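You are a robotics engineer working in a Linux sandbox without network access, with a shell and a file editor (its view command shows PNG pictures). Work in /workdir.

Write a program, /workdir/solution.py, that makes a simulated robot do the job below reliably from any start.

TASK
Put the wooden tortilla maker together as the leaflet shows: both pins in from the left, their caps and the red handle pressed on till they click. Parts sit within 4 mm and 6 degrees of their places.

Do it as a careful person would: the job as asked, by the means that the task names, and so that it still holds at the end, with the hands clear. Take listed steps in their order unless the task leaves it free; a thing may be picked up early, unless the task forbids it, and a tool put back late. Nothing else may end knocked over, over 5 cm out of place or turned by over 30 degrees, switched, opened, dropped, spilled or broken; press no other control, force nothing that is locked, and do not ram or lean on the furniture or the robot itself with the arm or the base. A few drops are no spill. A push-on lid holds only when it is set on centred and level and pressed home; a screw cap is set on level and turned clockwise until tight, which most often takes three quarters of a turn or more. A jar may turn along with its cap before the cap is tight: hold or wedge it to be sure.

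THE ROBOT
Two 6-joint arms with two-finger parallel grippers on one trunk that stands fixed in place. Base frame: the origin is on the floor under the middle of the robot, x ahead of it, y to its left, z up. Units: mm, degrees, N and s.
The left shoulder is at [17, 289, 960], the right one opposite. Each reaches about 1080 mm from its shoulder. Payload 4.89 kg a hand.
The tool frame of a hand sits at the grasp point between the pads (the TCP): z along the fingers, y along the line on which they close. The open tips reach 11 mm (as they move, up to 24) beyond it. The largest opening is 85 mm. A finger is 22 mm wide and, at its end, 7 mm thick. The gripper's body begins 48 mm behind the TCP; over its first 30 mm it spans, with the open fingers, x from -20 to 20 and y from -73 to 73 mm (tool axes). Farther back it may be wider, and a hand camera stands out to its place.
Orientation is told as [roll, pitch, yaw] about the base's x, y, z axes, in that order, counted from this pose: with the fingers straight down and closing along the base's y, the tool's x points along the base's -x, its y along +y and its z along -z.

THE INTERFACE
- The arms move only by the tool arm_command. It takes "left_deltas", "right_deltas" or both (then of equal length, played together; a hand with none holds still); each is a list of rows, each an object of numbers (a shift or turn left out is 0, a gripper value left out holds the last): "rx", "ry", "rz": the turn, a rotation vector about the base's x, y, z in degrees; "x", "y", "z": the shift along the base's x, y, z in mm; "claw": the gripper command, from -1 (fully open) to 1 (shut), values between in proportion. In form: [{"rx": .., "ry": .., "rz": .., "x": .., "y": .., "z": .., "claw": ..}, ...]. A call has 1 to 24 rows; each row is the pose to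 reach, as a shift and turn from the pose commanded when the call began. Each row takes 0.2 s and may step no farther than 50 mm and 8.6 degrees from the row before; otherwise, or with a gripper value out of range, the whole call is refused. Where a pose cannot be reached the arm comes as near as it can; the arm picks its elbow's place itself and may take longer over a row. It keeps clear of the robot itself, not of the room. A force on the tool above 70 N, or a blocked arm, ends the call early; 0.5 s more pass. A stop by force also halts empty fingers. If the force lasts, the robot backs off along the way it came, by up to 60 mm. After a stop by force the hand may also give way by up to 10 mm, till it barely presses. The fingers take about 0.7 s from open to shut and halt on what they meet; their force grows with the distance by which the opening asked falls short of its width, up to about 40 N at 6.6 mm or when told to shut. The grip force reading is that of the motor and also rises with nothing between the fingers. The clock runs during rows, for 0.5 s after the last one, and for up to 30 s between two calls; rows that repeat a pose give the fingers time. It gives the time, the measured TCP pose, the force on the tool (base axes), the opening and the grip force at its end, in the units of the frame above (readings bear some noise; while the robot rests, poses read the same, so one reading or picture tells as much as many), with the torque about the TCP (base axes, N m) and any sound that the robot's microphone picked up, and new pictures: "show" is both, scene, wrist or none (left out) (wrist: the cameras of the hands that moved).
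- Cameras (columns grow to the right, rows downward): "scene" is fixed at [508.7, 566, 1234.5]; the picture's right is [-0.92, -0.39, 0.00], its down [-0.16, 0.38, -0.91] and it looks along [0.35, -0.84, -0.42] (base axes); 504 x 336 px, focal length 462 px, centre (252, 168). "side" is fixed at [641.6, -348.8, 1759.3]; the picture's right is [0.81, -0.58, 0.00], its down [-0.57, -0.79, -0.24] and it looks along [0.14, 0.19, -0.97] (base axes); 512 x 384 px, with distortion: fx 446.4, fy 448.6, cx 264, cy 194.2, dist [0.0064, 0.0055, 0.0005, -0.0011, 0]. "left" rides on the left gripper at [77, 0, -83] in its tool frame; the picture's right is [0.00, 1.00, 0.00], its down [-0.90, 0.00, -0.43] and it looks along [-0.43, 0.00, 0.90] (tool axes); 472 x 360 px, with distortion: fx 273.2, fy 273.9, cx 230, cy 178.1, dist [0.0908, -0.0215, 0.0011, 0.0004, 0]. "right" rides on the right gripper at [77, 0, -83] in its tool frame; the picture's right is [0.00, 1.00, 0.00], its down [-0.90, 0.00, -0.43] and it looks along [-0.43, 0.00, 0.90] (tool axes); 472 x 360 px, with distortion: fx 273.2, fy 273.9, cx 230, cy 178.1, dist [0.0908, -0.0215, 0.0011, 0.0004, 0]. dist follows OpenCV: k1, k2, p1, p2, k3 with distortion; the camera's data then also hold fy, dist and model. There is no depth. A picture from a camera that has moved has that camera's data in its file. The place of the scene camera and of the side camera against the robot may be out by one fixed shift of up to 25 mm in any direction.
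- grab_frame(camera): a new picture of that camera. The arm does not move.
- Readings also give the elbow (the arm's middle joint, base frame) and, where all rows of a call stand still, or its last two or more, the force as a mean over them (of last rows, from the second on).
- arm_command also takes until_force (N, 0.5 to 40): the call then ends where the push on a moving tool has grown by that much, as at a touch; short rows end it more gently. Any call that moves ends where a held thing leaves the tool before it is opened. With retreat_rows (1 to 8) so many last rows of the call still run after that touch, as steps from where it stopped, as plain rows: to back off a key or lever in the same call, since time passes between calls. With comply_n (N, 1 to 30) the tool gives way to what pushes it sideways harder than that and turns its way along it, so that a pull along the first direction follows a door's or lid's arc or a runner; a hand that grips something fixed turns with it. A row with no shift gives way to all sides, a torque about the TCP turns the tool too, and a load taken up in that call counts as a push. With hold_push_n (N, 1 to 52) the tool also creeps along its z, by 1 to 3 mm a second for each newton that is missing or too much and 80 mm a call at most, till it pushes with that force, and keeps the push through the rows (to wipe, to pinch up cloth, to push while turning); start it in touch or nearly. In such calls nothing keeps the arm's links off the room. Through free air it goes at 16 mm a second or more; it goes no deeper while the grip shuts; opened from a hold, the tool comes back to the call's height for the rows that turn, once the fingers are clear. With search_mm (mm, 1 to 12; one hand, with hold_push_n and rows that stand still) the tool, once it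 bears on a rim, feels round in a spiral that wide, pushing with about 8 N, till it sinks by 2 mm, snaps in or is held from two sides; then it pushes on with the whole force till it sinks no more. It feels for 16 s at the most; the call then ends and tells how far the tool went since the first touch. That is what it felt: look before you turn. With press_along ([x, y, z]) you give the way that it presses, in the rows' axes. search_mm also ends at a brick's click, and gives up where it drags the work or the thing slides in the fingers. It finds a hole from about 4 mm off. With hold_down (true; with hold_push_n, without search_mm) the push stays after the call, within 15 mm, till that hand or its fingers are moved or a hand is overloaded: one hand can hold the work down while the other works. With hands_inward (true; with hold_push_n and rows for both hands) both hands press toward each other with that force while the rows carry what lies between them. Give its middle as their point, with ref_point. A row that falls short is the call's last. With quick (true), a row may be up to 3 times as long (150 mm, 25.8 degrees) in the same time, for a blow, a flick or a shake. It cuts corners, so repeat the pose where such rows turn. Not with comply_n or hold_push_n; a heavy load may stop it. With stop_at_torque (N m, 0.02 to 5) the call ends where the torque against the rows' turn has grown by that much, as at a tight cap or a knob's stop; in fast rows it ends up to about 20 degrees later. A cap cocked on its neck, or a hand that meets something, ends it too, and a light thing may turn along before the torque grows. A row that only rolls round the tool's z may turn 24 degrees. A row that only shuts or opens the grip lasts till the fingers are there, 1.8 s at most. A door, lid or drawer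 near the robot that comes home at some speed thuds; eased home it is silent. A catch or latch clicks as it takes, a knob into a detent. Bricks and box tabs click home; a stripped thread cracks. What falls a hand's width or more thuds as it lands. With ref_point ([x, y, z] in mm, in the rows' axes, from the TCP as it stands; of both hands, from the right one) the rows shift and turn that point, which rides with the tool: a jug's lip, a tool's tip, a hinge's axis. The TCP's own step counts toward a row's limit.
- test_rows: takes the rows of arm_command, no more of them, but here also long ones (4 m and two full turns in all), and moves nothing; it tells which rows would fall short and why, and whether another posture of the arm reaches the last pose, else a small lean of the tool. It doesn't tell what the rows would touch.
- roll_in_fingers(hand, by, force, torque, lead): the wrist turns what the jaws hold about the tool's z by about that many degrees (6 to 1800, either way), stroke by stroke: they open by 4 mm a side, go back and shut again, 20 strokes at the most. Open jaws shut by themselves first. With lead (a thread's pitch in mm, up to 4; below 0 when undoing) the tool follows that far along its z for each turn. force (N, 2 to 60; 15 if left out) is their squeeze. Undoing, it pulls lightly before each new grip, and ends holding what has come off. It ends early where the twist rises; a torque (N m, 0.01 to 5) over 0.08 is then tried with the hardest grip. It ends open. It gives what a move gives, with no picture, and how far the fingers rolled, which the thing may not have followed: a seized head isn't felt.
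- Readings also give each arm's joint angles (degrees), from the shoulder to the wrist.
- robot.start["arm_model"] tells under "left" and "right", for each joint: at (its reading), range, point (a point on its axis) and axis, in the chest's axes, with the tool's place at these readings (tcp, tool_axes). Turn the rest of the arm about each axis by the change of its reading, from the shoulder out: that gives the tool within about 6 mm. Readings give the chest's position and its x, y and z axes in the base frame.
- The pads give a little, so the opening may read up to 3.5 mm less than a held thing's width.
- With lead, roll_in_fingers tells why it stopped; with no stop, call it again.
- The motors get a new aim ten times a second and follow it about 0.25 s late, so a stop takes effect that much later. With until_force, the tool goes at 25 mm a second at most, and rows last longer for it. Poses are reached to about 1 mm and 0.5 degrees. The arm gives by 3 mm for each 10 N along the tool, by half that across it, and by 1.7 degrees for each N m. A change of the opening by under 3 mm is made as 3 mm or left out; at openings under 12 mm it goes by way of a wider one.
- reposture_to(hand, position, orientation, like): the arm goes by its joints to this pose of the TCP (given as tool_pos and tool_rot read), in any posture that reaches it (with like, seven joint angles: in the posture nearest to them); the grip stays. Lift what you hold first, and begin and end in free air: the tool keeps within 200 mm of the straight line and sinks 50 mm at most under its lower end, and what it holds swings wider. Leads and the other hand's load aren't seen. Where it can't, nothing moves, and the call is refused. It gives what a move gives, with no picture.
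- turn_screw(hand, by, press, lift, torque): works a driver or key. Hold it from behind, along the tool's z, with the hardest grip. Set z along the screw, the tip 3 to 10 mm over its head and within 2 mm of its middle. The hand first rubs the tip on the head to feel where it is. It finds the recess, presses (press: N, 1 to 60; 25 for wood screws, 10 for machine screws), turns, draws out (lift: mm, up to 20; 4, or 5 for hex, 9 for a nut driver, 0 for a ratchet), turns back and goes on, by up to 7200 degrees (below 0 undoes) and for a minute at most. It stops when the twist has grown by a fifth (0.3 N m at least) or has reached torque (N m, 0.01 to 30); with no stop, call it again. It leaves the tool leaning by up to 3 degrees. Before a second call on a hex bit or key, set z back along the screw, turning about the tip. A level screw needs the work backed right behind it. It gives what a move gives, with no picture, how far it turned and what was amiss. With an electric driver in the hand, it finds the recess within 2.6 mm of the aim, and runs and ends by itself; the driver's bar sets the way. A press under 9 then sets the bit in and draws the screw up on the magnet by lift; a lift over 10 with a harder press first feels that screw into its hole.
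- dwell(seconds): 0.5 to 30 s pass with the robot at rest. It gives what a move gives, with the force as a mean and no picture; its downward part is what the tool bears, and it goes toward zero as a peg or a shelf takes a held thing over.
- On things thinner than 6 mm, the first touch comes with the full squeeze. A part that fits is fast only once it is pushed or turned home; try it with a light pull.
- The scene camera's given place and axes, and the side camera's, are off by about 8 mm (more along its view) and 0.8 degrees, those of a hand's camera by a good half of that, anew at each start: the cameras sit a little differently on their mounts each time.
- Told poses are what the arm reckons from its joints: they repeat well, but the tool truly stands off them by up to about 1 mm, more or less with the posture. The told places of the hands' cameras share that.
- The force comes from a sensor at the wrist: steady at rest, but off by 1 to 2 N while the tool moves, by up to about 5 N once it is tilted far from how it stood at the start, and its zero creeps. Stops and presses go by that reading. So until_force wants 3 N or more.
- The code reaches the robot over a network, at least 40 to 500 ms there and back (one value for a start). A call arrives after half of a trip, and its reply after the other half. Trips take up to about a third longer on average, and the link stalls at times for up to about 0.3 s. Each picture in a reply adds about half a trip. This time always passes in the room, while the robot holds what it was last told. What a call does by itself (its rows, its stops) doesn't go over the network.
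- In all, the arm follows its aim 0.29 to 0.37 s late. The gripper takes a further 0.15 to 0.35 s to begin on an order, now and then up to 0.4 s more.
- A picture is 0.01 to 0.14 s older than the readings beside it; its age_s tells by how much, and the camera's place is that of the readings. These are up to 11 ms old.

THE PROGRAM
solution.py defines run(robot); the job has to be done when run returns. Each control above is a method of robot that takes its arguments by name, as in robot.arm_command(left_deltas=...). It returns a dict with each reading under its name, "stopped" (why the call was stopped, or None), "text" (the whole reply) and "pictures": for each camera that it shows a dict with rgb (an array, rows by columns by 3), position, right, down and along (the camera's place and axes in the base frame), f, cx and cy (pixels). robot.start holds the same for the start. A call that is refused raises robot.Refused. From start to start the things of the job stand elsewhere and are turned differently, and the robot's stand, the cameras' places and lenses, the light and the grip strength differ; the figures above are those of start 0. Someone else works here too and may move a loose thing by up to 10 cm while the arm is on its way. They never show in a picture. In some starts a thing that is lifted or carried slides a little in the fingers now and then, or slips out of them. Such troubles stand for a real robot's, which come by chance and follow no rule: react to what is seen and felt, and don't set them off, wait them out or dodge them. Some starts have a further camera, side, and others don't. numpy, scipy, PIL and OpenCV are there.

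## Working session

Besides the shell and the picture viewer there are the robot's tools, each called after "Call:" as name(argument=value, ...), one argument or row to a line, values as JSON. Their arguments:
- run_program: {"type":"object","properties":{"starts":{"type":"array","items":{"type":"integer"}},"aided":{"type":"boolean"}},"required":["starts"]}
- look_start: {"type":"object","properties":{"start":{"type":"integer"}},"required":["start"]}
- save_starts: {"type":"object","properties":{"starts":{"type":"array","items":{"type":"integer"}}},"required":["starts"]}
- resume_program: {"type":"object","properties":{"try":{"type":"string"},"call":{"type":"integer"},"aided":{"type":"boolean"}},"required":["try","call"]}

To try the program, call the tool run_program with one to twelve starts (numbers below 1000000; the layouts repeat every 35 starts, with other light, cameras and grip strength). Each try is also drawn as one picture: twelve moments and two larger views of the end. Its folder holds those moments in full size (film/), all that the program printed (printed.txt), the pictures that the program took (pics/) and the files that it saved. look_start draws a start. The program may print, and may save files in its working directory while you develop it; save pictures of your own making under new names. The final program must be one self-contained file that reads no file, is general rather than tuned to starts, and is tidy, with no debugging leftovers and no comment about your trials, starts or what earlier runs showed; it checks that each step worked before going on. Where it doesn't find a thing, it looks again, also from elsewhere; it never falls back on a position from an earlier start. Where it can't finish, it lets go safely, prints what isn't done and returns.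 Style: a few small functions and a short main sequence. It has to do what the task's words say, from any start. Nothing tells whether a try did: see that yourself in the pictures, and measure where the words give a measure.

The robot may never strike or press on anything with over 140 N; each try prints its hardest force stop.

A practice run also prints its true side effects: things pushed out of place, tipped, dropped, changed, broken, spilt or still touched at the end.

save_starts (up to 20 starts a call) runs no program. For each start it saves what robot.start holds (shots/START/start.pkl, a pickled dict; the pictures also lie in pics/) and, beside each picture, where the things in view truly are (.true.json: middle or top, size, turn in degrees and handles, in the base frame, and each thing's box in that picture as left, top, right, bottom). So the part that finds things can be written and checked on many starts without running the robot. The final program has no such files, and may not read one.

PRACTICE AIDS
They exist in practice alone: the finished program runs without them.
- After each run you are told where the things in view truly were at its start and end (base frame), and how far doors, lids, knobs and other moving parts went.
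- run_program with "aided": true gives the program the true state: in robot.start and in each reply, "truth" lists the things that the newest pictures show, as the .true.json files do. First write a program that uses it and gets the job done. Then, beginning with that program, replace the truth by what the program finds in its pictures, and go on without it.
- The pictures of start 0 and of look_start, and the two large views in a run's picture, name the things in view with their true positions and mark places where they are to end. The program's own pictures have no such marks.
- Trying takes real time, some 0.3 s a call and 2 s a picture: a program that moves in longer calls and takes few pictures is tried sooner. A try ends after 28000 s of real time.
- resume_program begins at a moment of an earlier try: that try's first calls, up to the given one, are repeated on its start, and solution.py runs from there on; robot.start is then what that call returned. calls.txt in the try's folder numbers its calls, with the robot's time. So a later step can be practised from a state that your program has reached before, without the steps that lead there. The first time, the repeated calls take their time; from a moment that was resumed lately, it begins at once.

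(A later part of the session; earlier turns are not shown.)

View /workdir/tmp/a.png

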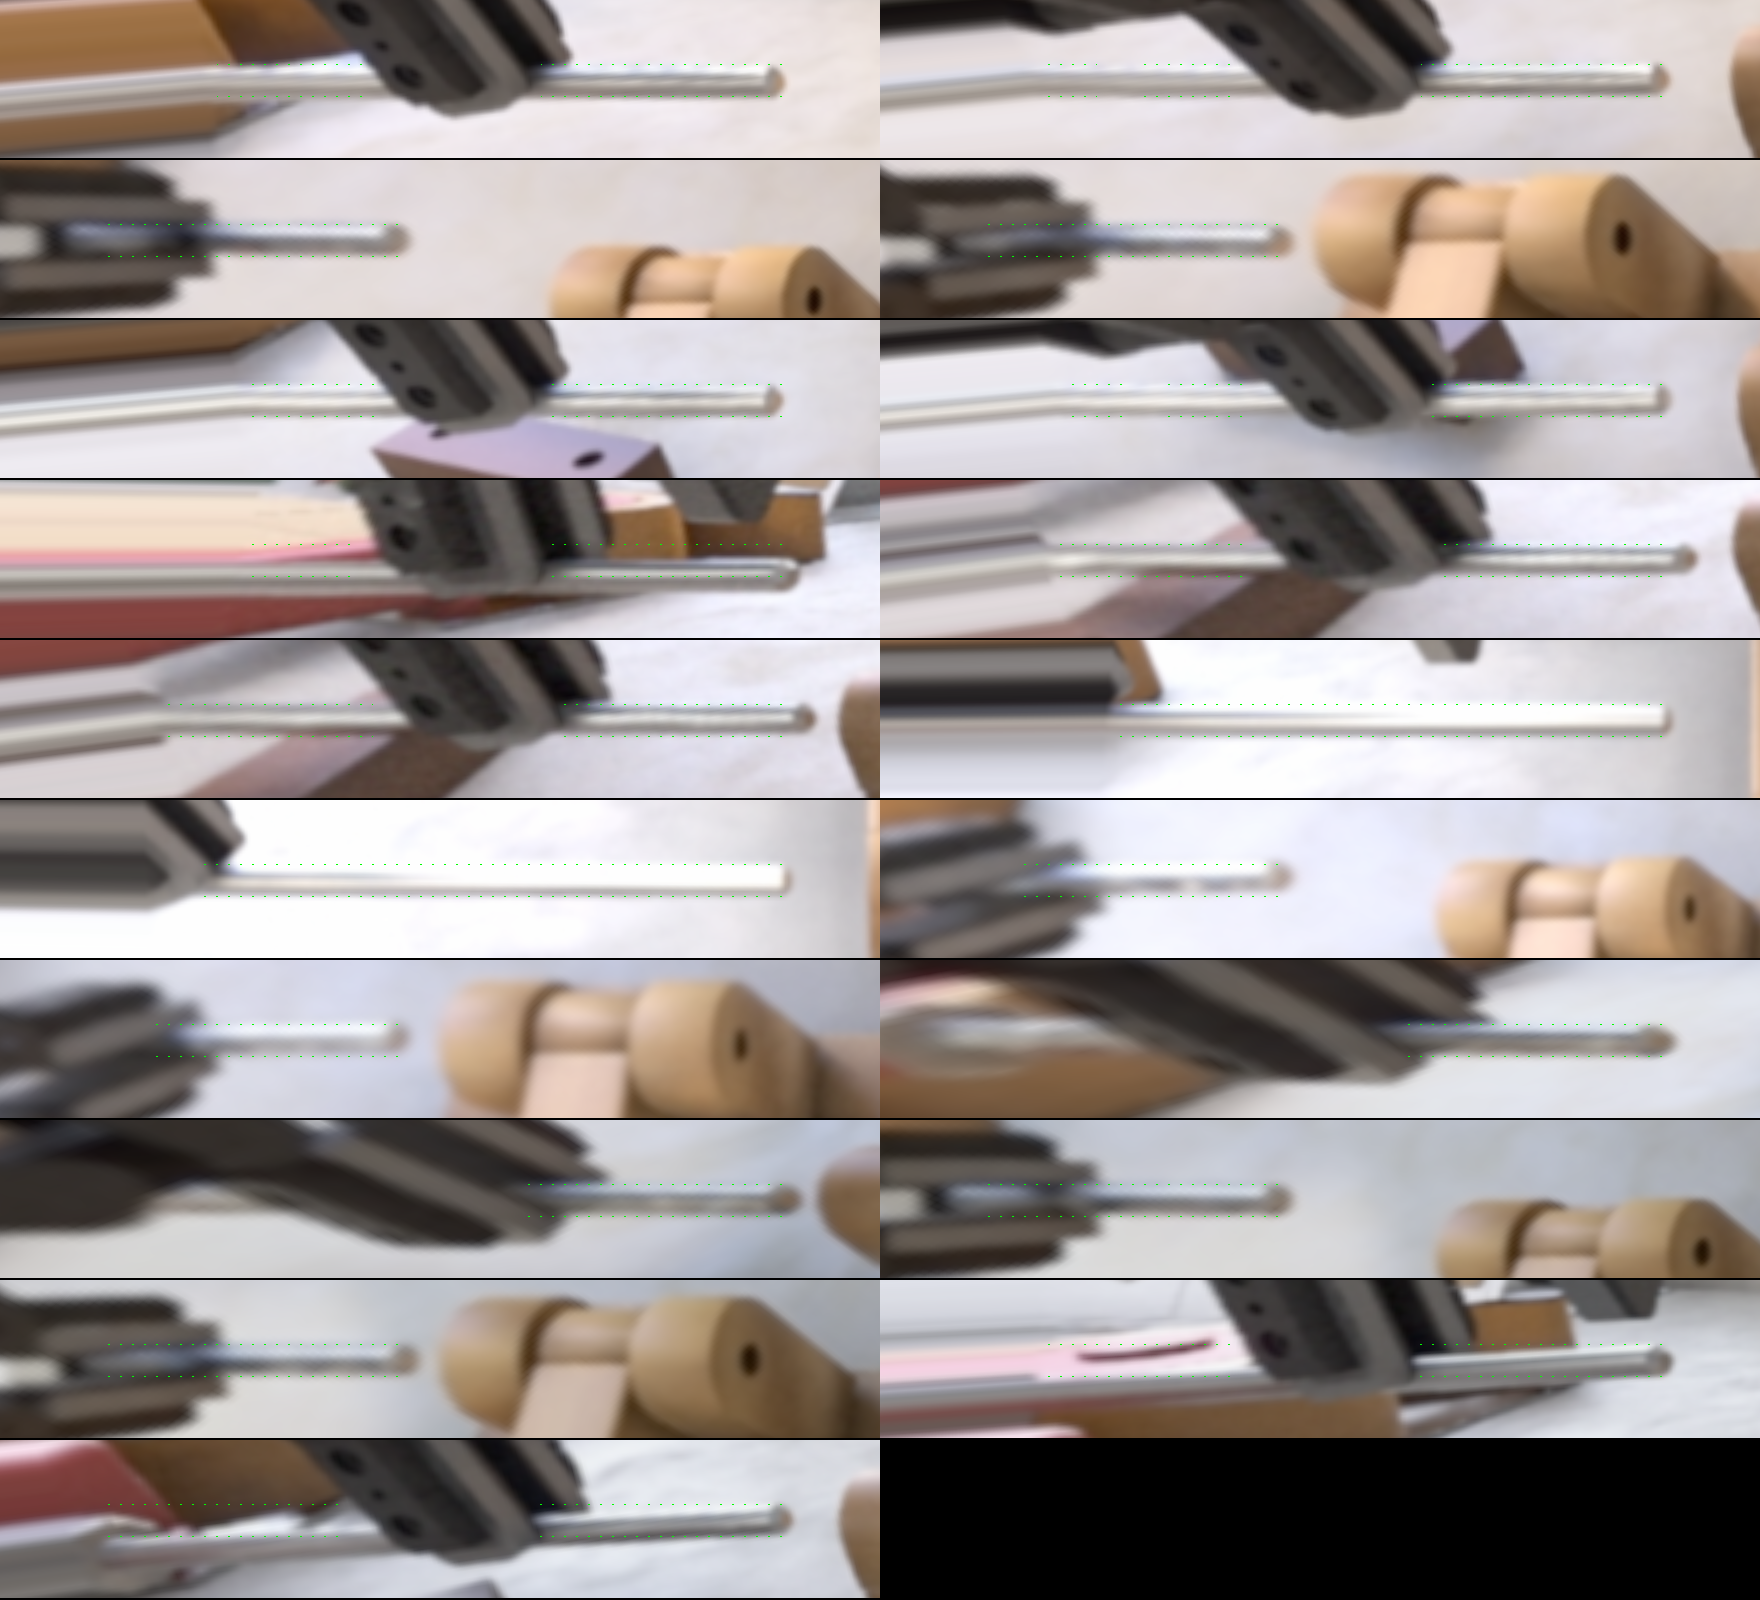

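```bash
cd /workdir && wc -l src/*.py && cat src/10_geom.py src/20_parts.py src/30_arm.py
```

```text
  163 src/10_geom.py
   64 src/20_parts.py
  124 src/30_arm.py
  170 src/40_vision.py
  121 src/45_fit.py
  230 src/50_find.py
  173 src/60_plan.py
  114 src/70_job.py
  410 src/80_steps.py
   33 src/90_main.py
   36 src/95_debug.py
 1638 total
import collections
import functools
import itertools

import cv2
import numpy as np
from scipy import ndimage
from scipy.spatial.transform import Rotation


# ---------------------------------------------------------------- poses

def pose(x=0.0, y=0.0, z=0.0, roll=0.0, pitch=0.0, yaw=0.0):
    T = np.eye(4)
    T[:3, 3] = x, y, z
    if roll or pitch or yaw:
        T[:3, :3] = Rotation.from_euler("xyz", [roll, pitch, yaw], degrees=True).as_matrix()
    return T


def twist(v):
    """The pose of a shift (mm) and a rotation vector (degrees)."""
    T = pose(*v[:3])
    T[:3, :3] = cv2.Rodrigues(np.radians(np.asarray(v[3:], float)))[0]
    return T


def inverse(T):
    I = np.eye(4)
    I[:3, :3] = T[:3, :3].T
    I[:3, 3] = -T[:3, 3] @ T[:3, :3]
    return I


def apply(T, points):
    return np.asarray(points, float) @ T[:3, :3].T + T[:3, 3]


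def turn_between(A, B):
    return Rotation.from_matrix(B[:3, :3] @ A[:3, :3].T).as_rotvec(degrees=True)


def heading(T):
    return float(np.degrees(np.arctan2(T[1, 0], T[0, 0])))


def norm(v):
    return np.linalg.norm(v, axis=-1)


def unit(v):
    return v / np.maximum(norm(v), 1e-9)[..., None]


def wrap(angle):
    return (angle + 180) % 360 - 180


# ---------------------------------------------------------------- shapes

FAR = 22.0


class Prism:
    """A convex outline drawn out along one axis."""

    def __init__(self, axis, low, high, outline):
        n = len(outline)
        a, b = (np.insert(np.array(outline, float), axis, end, axis=1) for end in sorted((low, high)))
        along = np.tile(np.eye(3)[axis], (n, 1))
        side = unit(np.cross(np.roll(a, -1, 0) - a, along))
        side *= np.sign(side[0] @ (a[0] - a.mean(0)))
        self.corners = np.r_[a, b]
        self.normals = np.r_[side, -along[:1], along[:1]]
        self.offsets = (self.corners @ self.normals.T).max(0)
        self.edges = np.r_[np.stack([a, np.roll(a, -1, 0), side, -along], 1),
                           np.stack([b, np.roll(b, -1, 0), side, along], 1),
                           np.stack([a, b, side, np.roll(side, 1, 0)], 1)]

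    def clearance(self, points):
        return (self.normals @ points.T - self.offsets[:, None]).max(0)

    def lies_beside(self, points):
        return ((points @ self.normals.T).min(0) - self.offsets).max() > FAR

    def hides(self, points, eye):
        gap = points @ self.normals.T - self.offsets + 0.15
        rate = (eye - points) @ self.normals.T
        t = -gap / np.where(abs(rate) < 1e-9, 1e-9, rate)
        return np.where(rate <= -1e-9, t, 0).max(1) < np.where(rate > -1e-9, t, 1).min(1)


def box(x0, x1, y0, y1, z0, z1):
    return Prism(2, z0, z1, [(x0, y0), (x1, y0), (x1, y1), (x0, y1)])


def ring(u, v, radius, sides=24, start=0.0):
    angles = np.radians(start + np.arange(sides) * 360 / sides)
    return np.c_[u + radius * np.cos(angles), v + radius * np.sin(angles)]


def arch(y0, y1, x, z, radius, foot):
    return Prism(1, y0, y1, [(x + radius, foot), *ring(x, z, radius)[:13], (x - radius, foot)])


def rim(axis, at, facing, u, v, radius):
    """The edges of a hole's mouth."""
    a = np.insert(ring(u, v, radius * 1.035, 12), axis, at, axis=1)
    normal = np.tile(np.eye(3)[axis] * facing, (12, 1))
    return np.stack([a, np.roll(a, -1, 0), normal, normal], 1)


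class Shape:
    """A part as a union of prisms, with sample points on the edges that a camera can see."""

    def __init__(self, prisms, rims=(), spacing=4.0, outline_only=False):
        self.prisms = prisms
        self.corners = np.concatenate([p.corners for p in prisms])
        self.bounds = box(*np.c_[self.corners.min(0), self.corners.max(0)].ravel())
        self.middle = np.r_[self.bounds.corners.mean(0)[:2], prisms[0].corners[:, 2].mean()]
        self.radius = norm(self.corners - self.middle).max()
        self.edges = np.concatenate([p.edges for p in prisms] + list(rims))
        counts = np.maximum(1, np.round(norm(self.edges[:, 1] - self.edges[:, 0]) / spacing)).astype(int)
        index = np.repeat(np.arange(len(counts)), counts)
        share = np.concatenate([(np.arange(n) + 0.5) / n for n in counts])[:, None]
        a, b, n1, n2 = self.edges[index].transpose(1, 0, 2)
        points = a + (b - a) * share
        bend = (n1 * n2).sum(1)
        is_rim = bend > 0.9999
        keep = is_rim | (self.clearance(points + 0.2 * (n1 + n2)) > 0)
        for u, v in ((n1, n2), (n2, n1)):
            keep &= (bend > 0.8) | (self.clearance(points + 0.4 * u - 0.1 * v) > 0)
        self.index, self.share = index[keep], share[keep]
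        self.points, self.tangents, self.n1, self.n2 = points[keep], unit(b - a)[keep], n1[keep], n2[keep]
        self.sharp, self.is_rim = (is_rim | (bend < 0.8))[keep] & (not outline_only), is_rim[keep]

    def clearance(self, points):
        return np.min([p.clearance(points) for p in self.prisms], axis=0)

    def nearest(self, points):
        near = points[self.bounds.clearance(points) < FAR]
        return self.clearance(near).min(initial=FAR) if len(near) else FAR

    def hides(self, points, eye, skip_last=False):
        hidden = self.bounds.hides(points, eye)
        if hidden.any():
            hidden[hidden] = np.any([p.hides(points[hidden], eye) for p in self.prisms[:len(self.prisms) - skip_last]], axis=0)
        return hidden

    def seen_from(self, eye):
        sight = eye - self.points
        front1, front2 = (sight * self.n1).sum(1) > 0, (sight * self.n2).sum(1) > 0
        index = np.flatnonzero((front1 != front2) | (self.sharp & front1))
        return index[~self.hides(self.points[index], eye)]


def gap_between(a, A, b, B):
    """About how far two shapes are apart, up to FAR; negative where they overlap."""
    M = inverse(B) @ A
    corners = apply(M, a.corners)
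    if b.bounds.lies_beside(corners) or all(prism.lies_beside(corners) for prism in b.prisms):
        return FAR
    return min(b.nearest(np.r_[corners, apply(M, a.points)]), a.nearest(apply(inverse(M), b.points)))


# ---------------------------------------------------------------- the kit
# Boards, block and lever: x runs from the hinge to the fork, y to the left, z up.
# Pins, caps and handle: x is the way in which they are pushed on.

TABLE = 740.0
HINGE_X, HINGE_Z, BOARD_Y = -100.0, 37.0, 80.0
FORK_X, FORK_Z, FORK_Y = 94.0, 79.2, 32.0
PIN_LENGTH = {"long pin": 172.0, "short pin": 76.0}
HEAD = 14.0

# Where the parts belong: the block on the top board, the handle on the lever, the others on the bottom board.
SEATS = {
    "top board": pose(HINGE_X, 0, 25), "block": pose(80, 0, 19), "lever": pose(FORK_X, 0, FORK_Z), "handle": pose(-217),
    "long pin": pose(HINGE_X, BOARD_Y, HINGE_Z, yaw=-90), "short pin": pose(FORK_X, FORK_Y, FORK_Z, yaw=-90),
}


def far_side_of(seat):
    """Where a pin comes out, facing back along it."""
    return seat @ pose(2 * seat[1, 3], yaw=180)


def bottom_board():
    prisms = [box(-112.3, 112.3, -79.2, 79.2, 4, 25), box(78, 110, -12.8, 12.8, 25, 67.2), box(107, 110, -12.8, 12.8, 67.2, 76.5)]
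    rims = []
    for s in (1, -1):
        for x, z, radius, inner, outer in ((HINGE_X, HINGE_Z, 13, 31.3, 79.8), (FORK_X, FORK_Z, 16, 12.8, 31.8)):
            prisms.append(arch(s * inner, s * outer, x, z, radius, 25))
            rims += [rim(1, s * outer, s, x, z, 4.4), rim(1, s * inner, -s, x, z, 4.4)]
    return Shape(prisms, rims)


def top_board():
    prisms = [box(14.5, 176, -79, 79, 0, 19), Prism(1, -30, 30, ring(0, 12, 11.9)), box(6, 14.5, -30, 30, 0, 19), box(117, 133, -60, 60, 19, 34.5)]
    prisms += [Prism(2, 19, 33.7, ring(80, y, 4.1, 12)) for y in (30, -30)]
    return Shape(prisms, [rim(1, s * 30, s, 0, 12, 4.4) for s in (1, -1)])


def lever():
    prisms = [box(-185.3, -7.4, -11.3, 11.3, -11.6, 11.6), Prism(1, -11.6, 11.6, ring(0, 0, 11.6)), Prism(0, -211, -185.3, ring(0, 0, 6.9))]
    return Shape(prisms, [rim(1, s * 11.6, s, 0, 0, 4.3) for s in (1, -1)])


def octagon(radius):
    return ring(0, 0, radius / np.cos(np.pi / 8), 8, 22.5)


def pin(length):
    prisms = [Prism(0, 0, length - 2, ring(0, 0, 4, 16)), Prism(0, 1.5 - HEAD, 0, octagon(9)), Prism(0, -HEAD, 1.5 - HEAD, octagon(7.5))]
    return Shape(prisms, spacing=2.5, outline_only=True)


def socket(half_length, radius, bore):
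    return Shape([Prism(0, -half_length, half_length, octagon(radius))], [rim(0, half_length + 1, 1, 0, 0, bore)], spacing=radius / 5)


SHAPES = {
    "bottom board": bottom_board(), "top board": top_board(), "lever": lever(),
    "block": Shape([box(-13.8, 13.8, -45.9, 45.9, 0, 23)], [rim(2, 23, 1, 0, y, 4.6) for y in (30, -30)], spacing=3),
    "long pin": pin(PIN_LENGTH["long pin"]), "short pin": pin(PIN_LENGTH["short pin"]),
    "cap": socket(7.4, 9, 4.1), "handle": socket(29.9, 14, 7),
}


# ---------------------------------------------------------------- the arms

DOWN = np.diag([-1.0, 1.0, -1.0, 1.0])
UP = np.array([0.0, 0.0, 1.0])
CAMERA = (77.0, 0.0, -83.0)


def fingertip(width):
    """How far the fingers reach beyond the TCP at an opening."""
    return np.sqrt(57 ** 2 - (width / 2 - 6.3) ** 2) - 33


def leaning(T):
    """Splits a tool pose's turn into its lean from straight down (a rotation vector) and its yaw."""
    z = T[:3, 2]
    lean = unit(np.cross(-UP, z)) * np.degrees(np.arccos(np.clip(-z[2], -1, 1)))
    return lean, heading(twist(np.r_[0, 0, 0, -lean]) @ T @ DOWN)


def shifted(T, by):
    return pose(*by) @ T


class Arm:
    """Kinematics and commands of one arm."""

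    def __init__(self, robot, side, readings, sounds):
        self.robot, self.side, self.readings, self.sounds = robot, side, readings, sounds
        model = robot.start["arm_model"][side]
        points, axes = np.array(model["point"]), np.array(model["axis"])
        self.base = points[0] + robot.start["chest position"]
        self.offset = (points[6] - points[0]) @ axes[1]
        self.links = norm(np.cross(points[3] - points[1], axes[1])), norm(np.cross(points[4] - points[3], axes[1]))
        self.wrist = norm(np.cross(points[6] - points[5], axes[6]))
        self.tool = norm(np.cross(model["tcp"] - points[5], axes[5]))
        self.aimed = self.T

    @property
    def T(self):
        return pose(*self.readings[self.side + "_tool_pos"], *self.readings[self.side + "_tool_rot"]) @ DOWN

    @property
    def width(self):
        return self.readings[self.side + "_gripper_width"]

    @property
    def force(self):
        return np.array(self.readings.get(self.side + "_mean force", self.readings[self.side + "_force"]))

    def bearing(self, T):
        """The direction in which the arm's plane points, in radians."""
        d = T[:3, 3] - self.tool * T[:3, 2] - self.base
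        return np.arctan2(d[1], d[0]) - np.arcsin(np.clip(self.offset / np.hypot(d[0], d[1]), -1, 1))

    def wrist_points(self, T):
        bearing = self.bearing(T)
        across = np.array([-np.sin(bearing), np.cos(bearing), 0])
        last = T[:3, 3] - self.tool * T[:3, 2]
        middle = last - self.wrist * unit(np.cross(T[:3, 2], across))
        return last, middle, middle - self.offset * across

    def slack(self, T):
        """By how many mm the arm could stretch farther at this pose; negative where it cannot take it."""
        last, middle, first = self.wrist_points(T)
        forward = unit(last - middle)
        if forward @ T[:3, 0] > np.cos(np.radians(12)) or abs(unit(middle - first) @ T[:3, 2]) > 0.92 or forward[2] > 0.95:
            return -1.0
        return sum(self.links) - 12 - norm(first - self.base)

    def within_reach(self, T):
        return shifted(T, 1.2 * min(self.slack(T) - 1, 0) * unit((T[:3, 3] - self.base) * [1, 1, 0]))

    def bones(self, T):
        """Points along the arm's middle line, from the shoulder to the gripper's body."""
        last, middle, first = self.wrist_points(T)
        span = first - self.base
        rise = np.sqrt(max(np.mean(self.links) ** 2 - span @ span / 4, 0))
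        elbow = self.base + span / 2 + rise * unit(np.cross(span, np.cross(UP, span)))
        joints = [elbow, (elbow + first) / 2, first, middle, last, last + 120 * T[:3, 2]]
        return np.concatenate([np.linspace(a, b, 5) for a, b in zip(joints, joints[1:])])

    def line(self, A, B, step, turn):
        """Poses from A to B on which the last joint does not pass its end."""
        ends = []
        for T in (A, B):
            lean, yaw = leaning(T)
            bearing = np.degrees(self.bearing(T))
            ends.append(np.r_[T[:3, 3], lean, bearing + wrap(yaw - bearing)])
        change = ends[1] - ends[0]
        count = int(max(norm(change[:3]) / step, (norm(change[3:6]) + abs(change[6])) / turn)) + 1
        stops = ends[0] + np.outer(np.arange(1, count + 1) / count, change)
        return [twist(v[:6]) @ pose(yaw=v[6]) @ DOWN for v in stops]

    def command(self, rows, **options):
        reply = self.robot.arm_command(**{self.side + "_deltas": rows}, **options)
        self.readings.clear()
        self.readings.update(reply)
        self.sounds.add(str(reply.get("heard")))
        note(self, rows, options, reply)  #DBG
        return reply

    def trim(self, share):
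        """Draws the reckoning of the commanded pose toward the measured one."""
        by = share * np.r_[self.T[:3, 3] - self.aimed[:3, 3], turn_between(self.aimed, self.T)]
        self.aimed = pose(*self.aimed[:3, 3]) @ twist(by) @ shifted(self.aimed, -self.aimed[:3, 3])

    def follow(self, poses, **options):
        """Runs through the poses; tells whether it got to the last one."""
        keys = "x", "y", "z", "rx", "ry", "rz"
        for batch in (poses[i:i + 24] for i in range(0, len(poses), 24)):
            rows = [dict(zip(keys, map(float, np.r_[T[:3, 3] - self.aimed[:3, 3], turn_between(self.aimed, T)]))) for T in batch]
            if self.command(rows, **options)["stopped"] or norm(self.T[:3, 3] - batch[-1][:3, 3]) > 5 + 0.35 * norm(self.force):
                self.trim(1)
                return False
            self.aimed = batch[-1]
        return True

    def move(self, T, step=40, turn=8, **options):
        return self.follow(self.line(self.aimed, T, step, turn), **options)

    def open_to(self, width):
        self.command([{"claw": float(np.clip(1 - width / 42.5, -1, 1))}])
```

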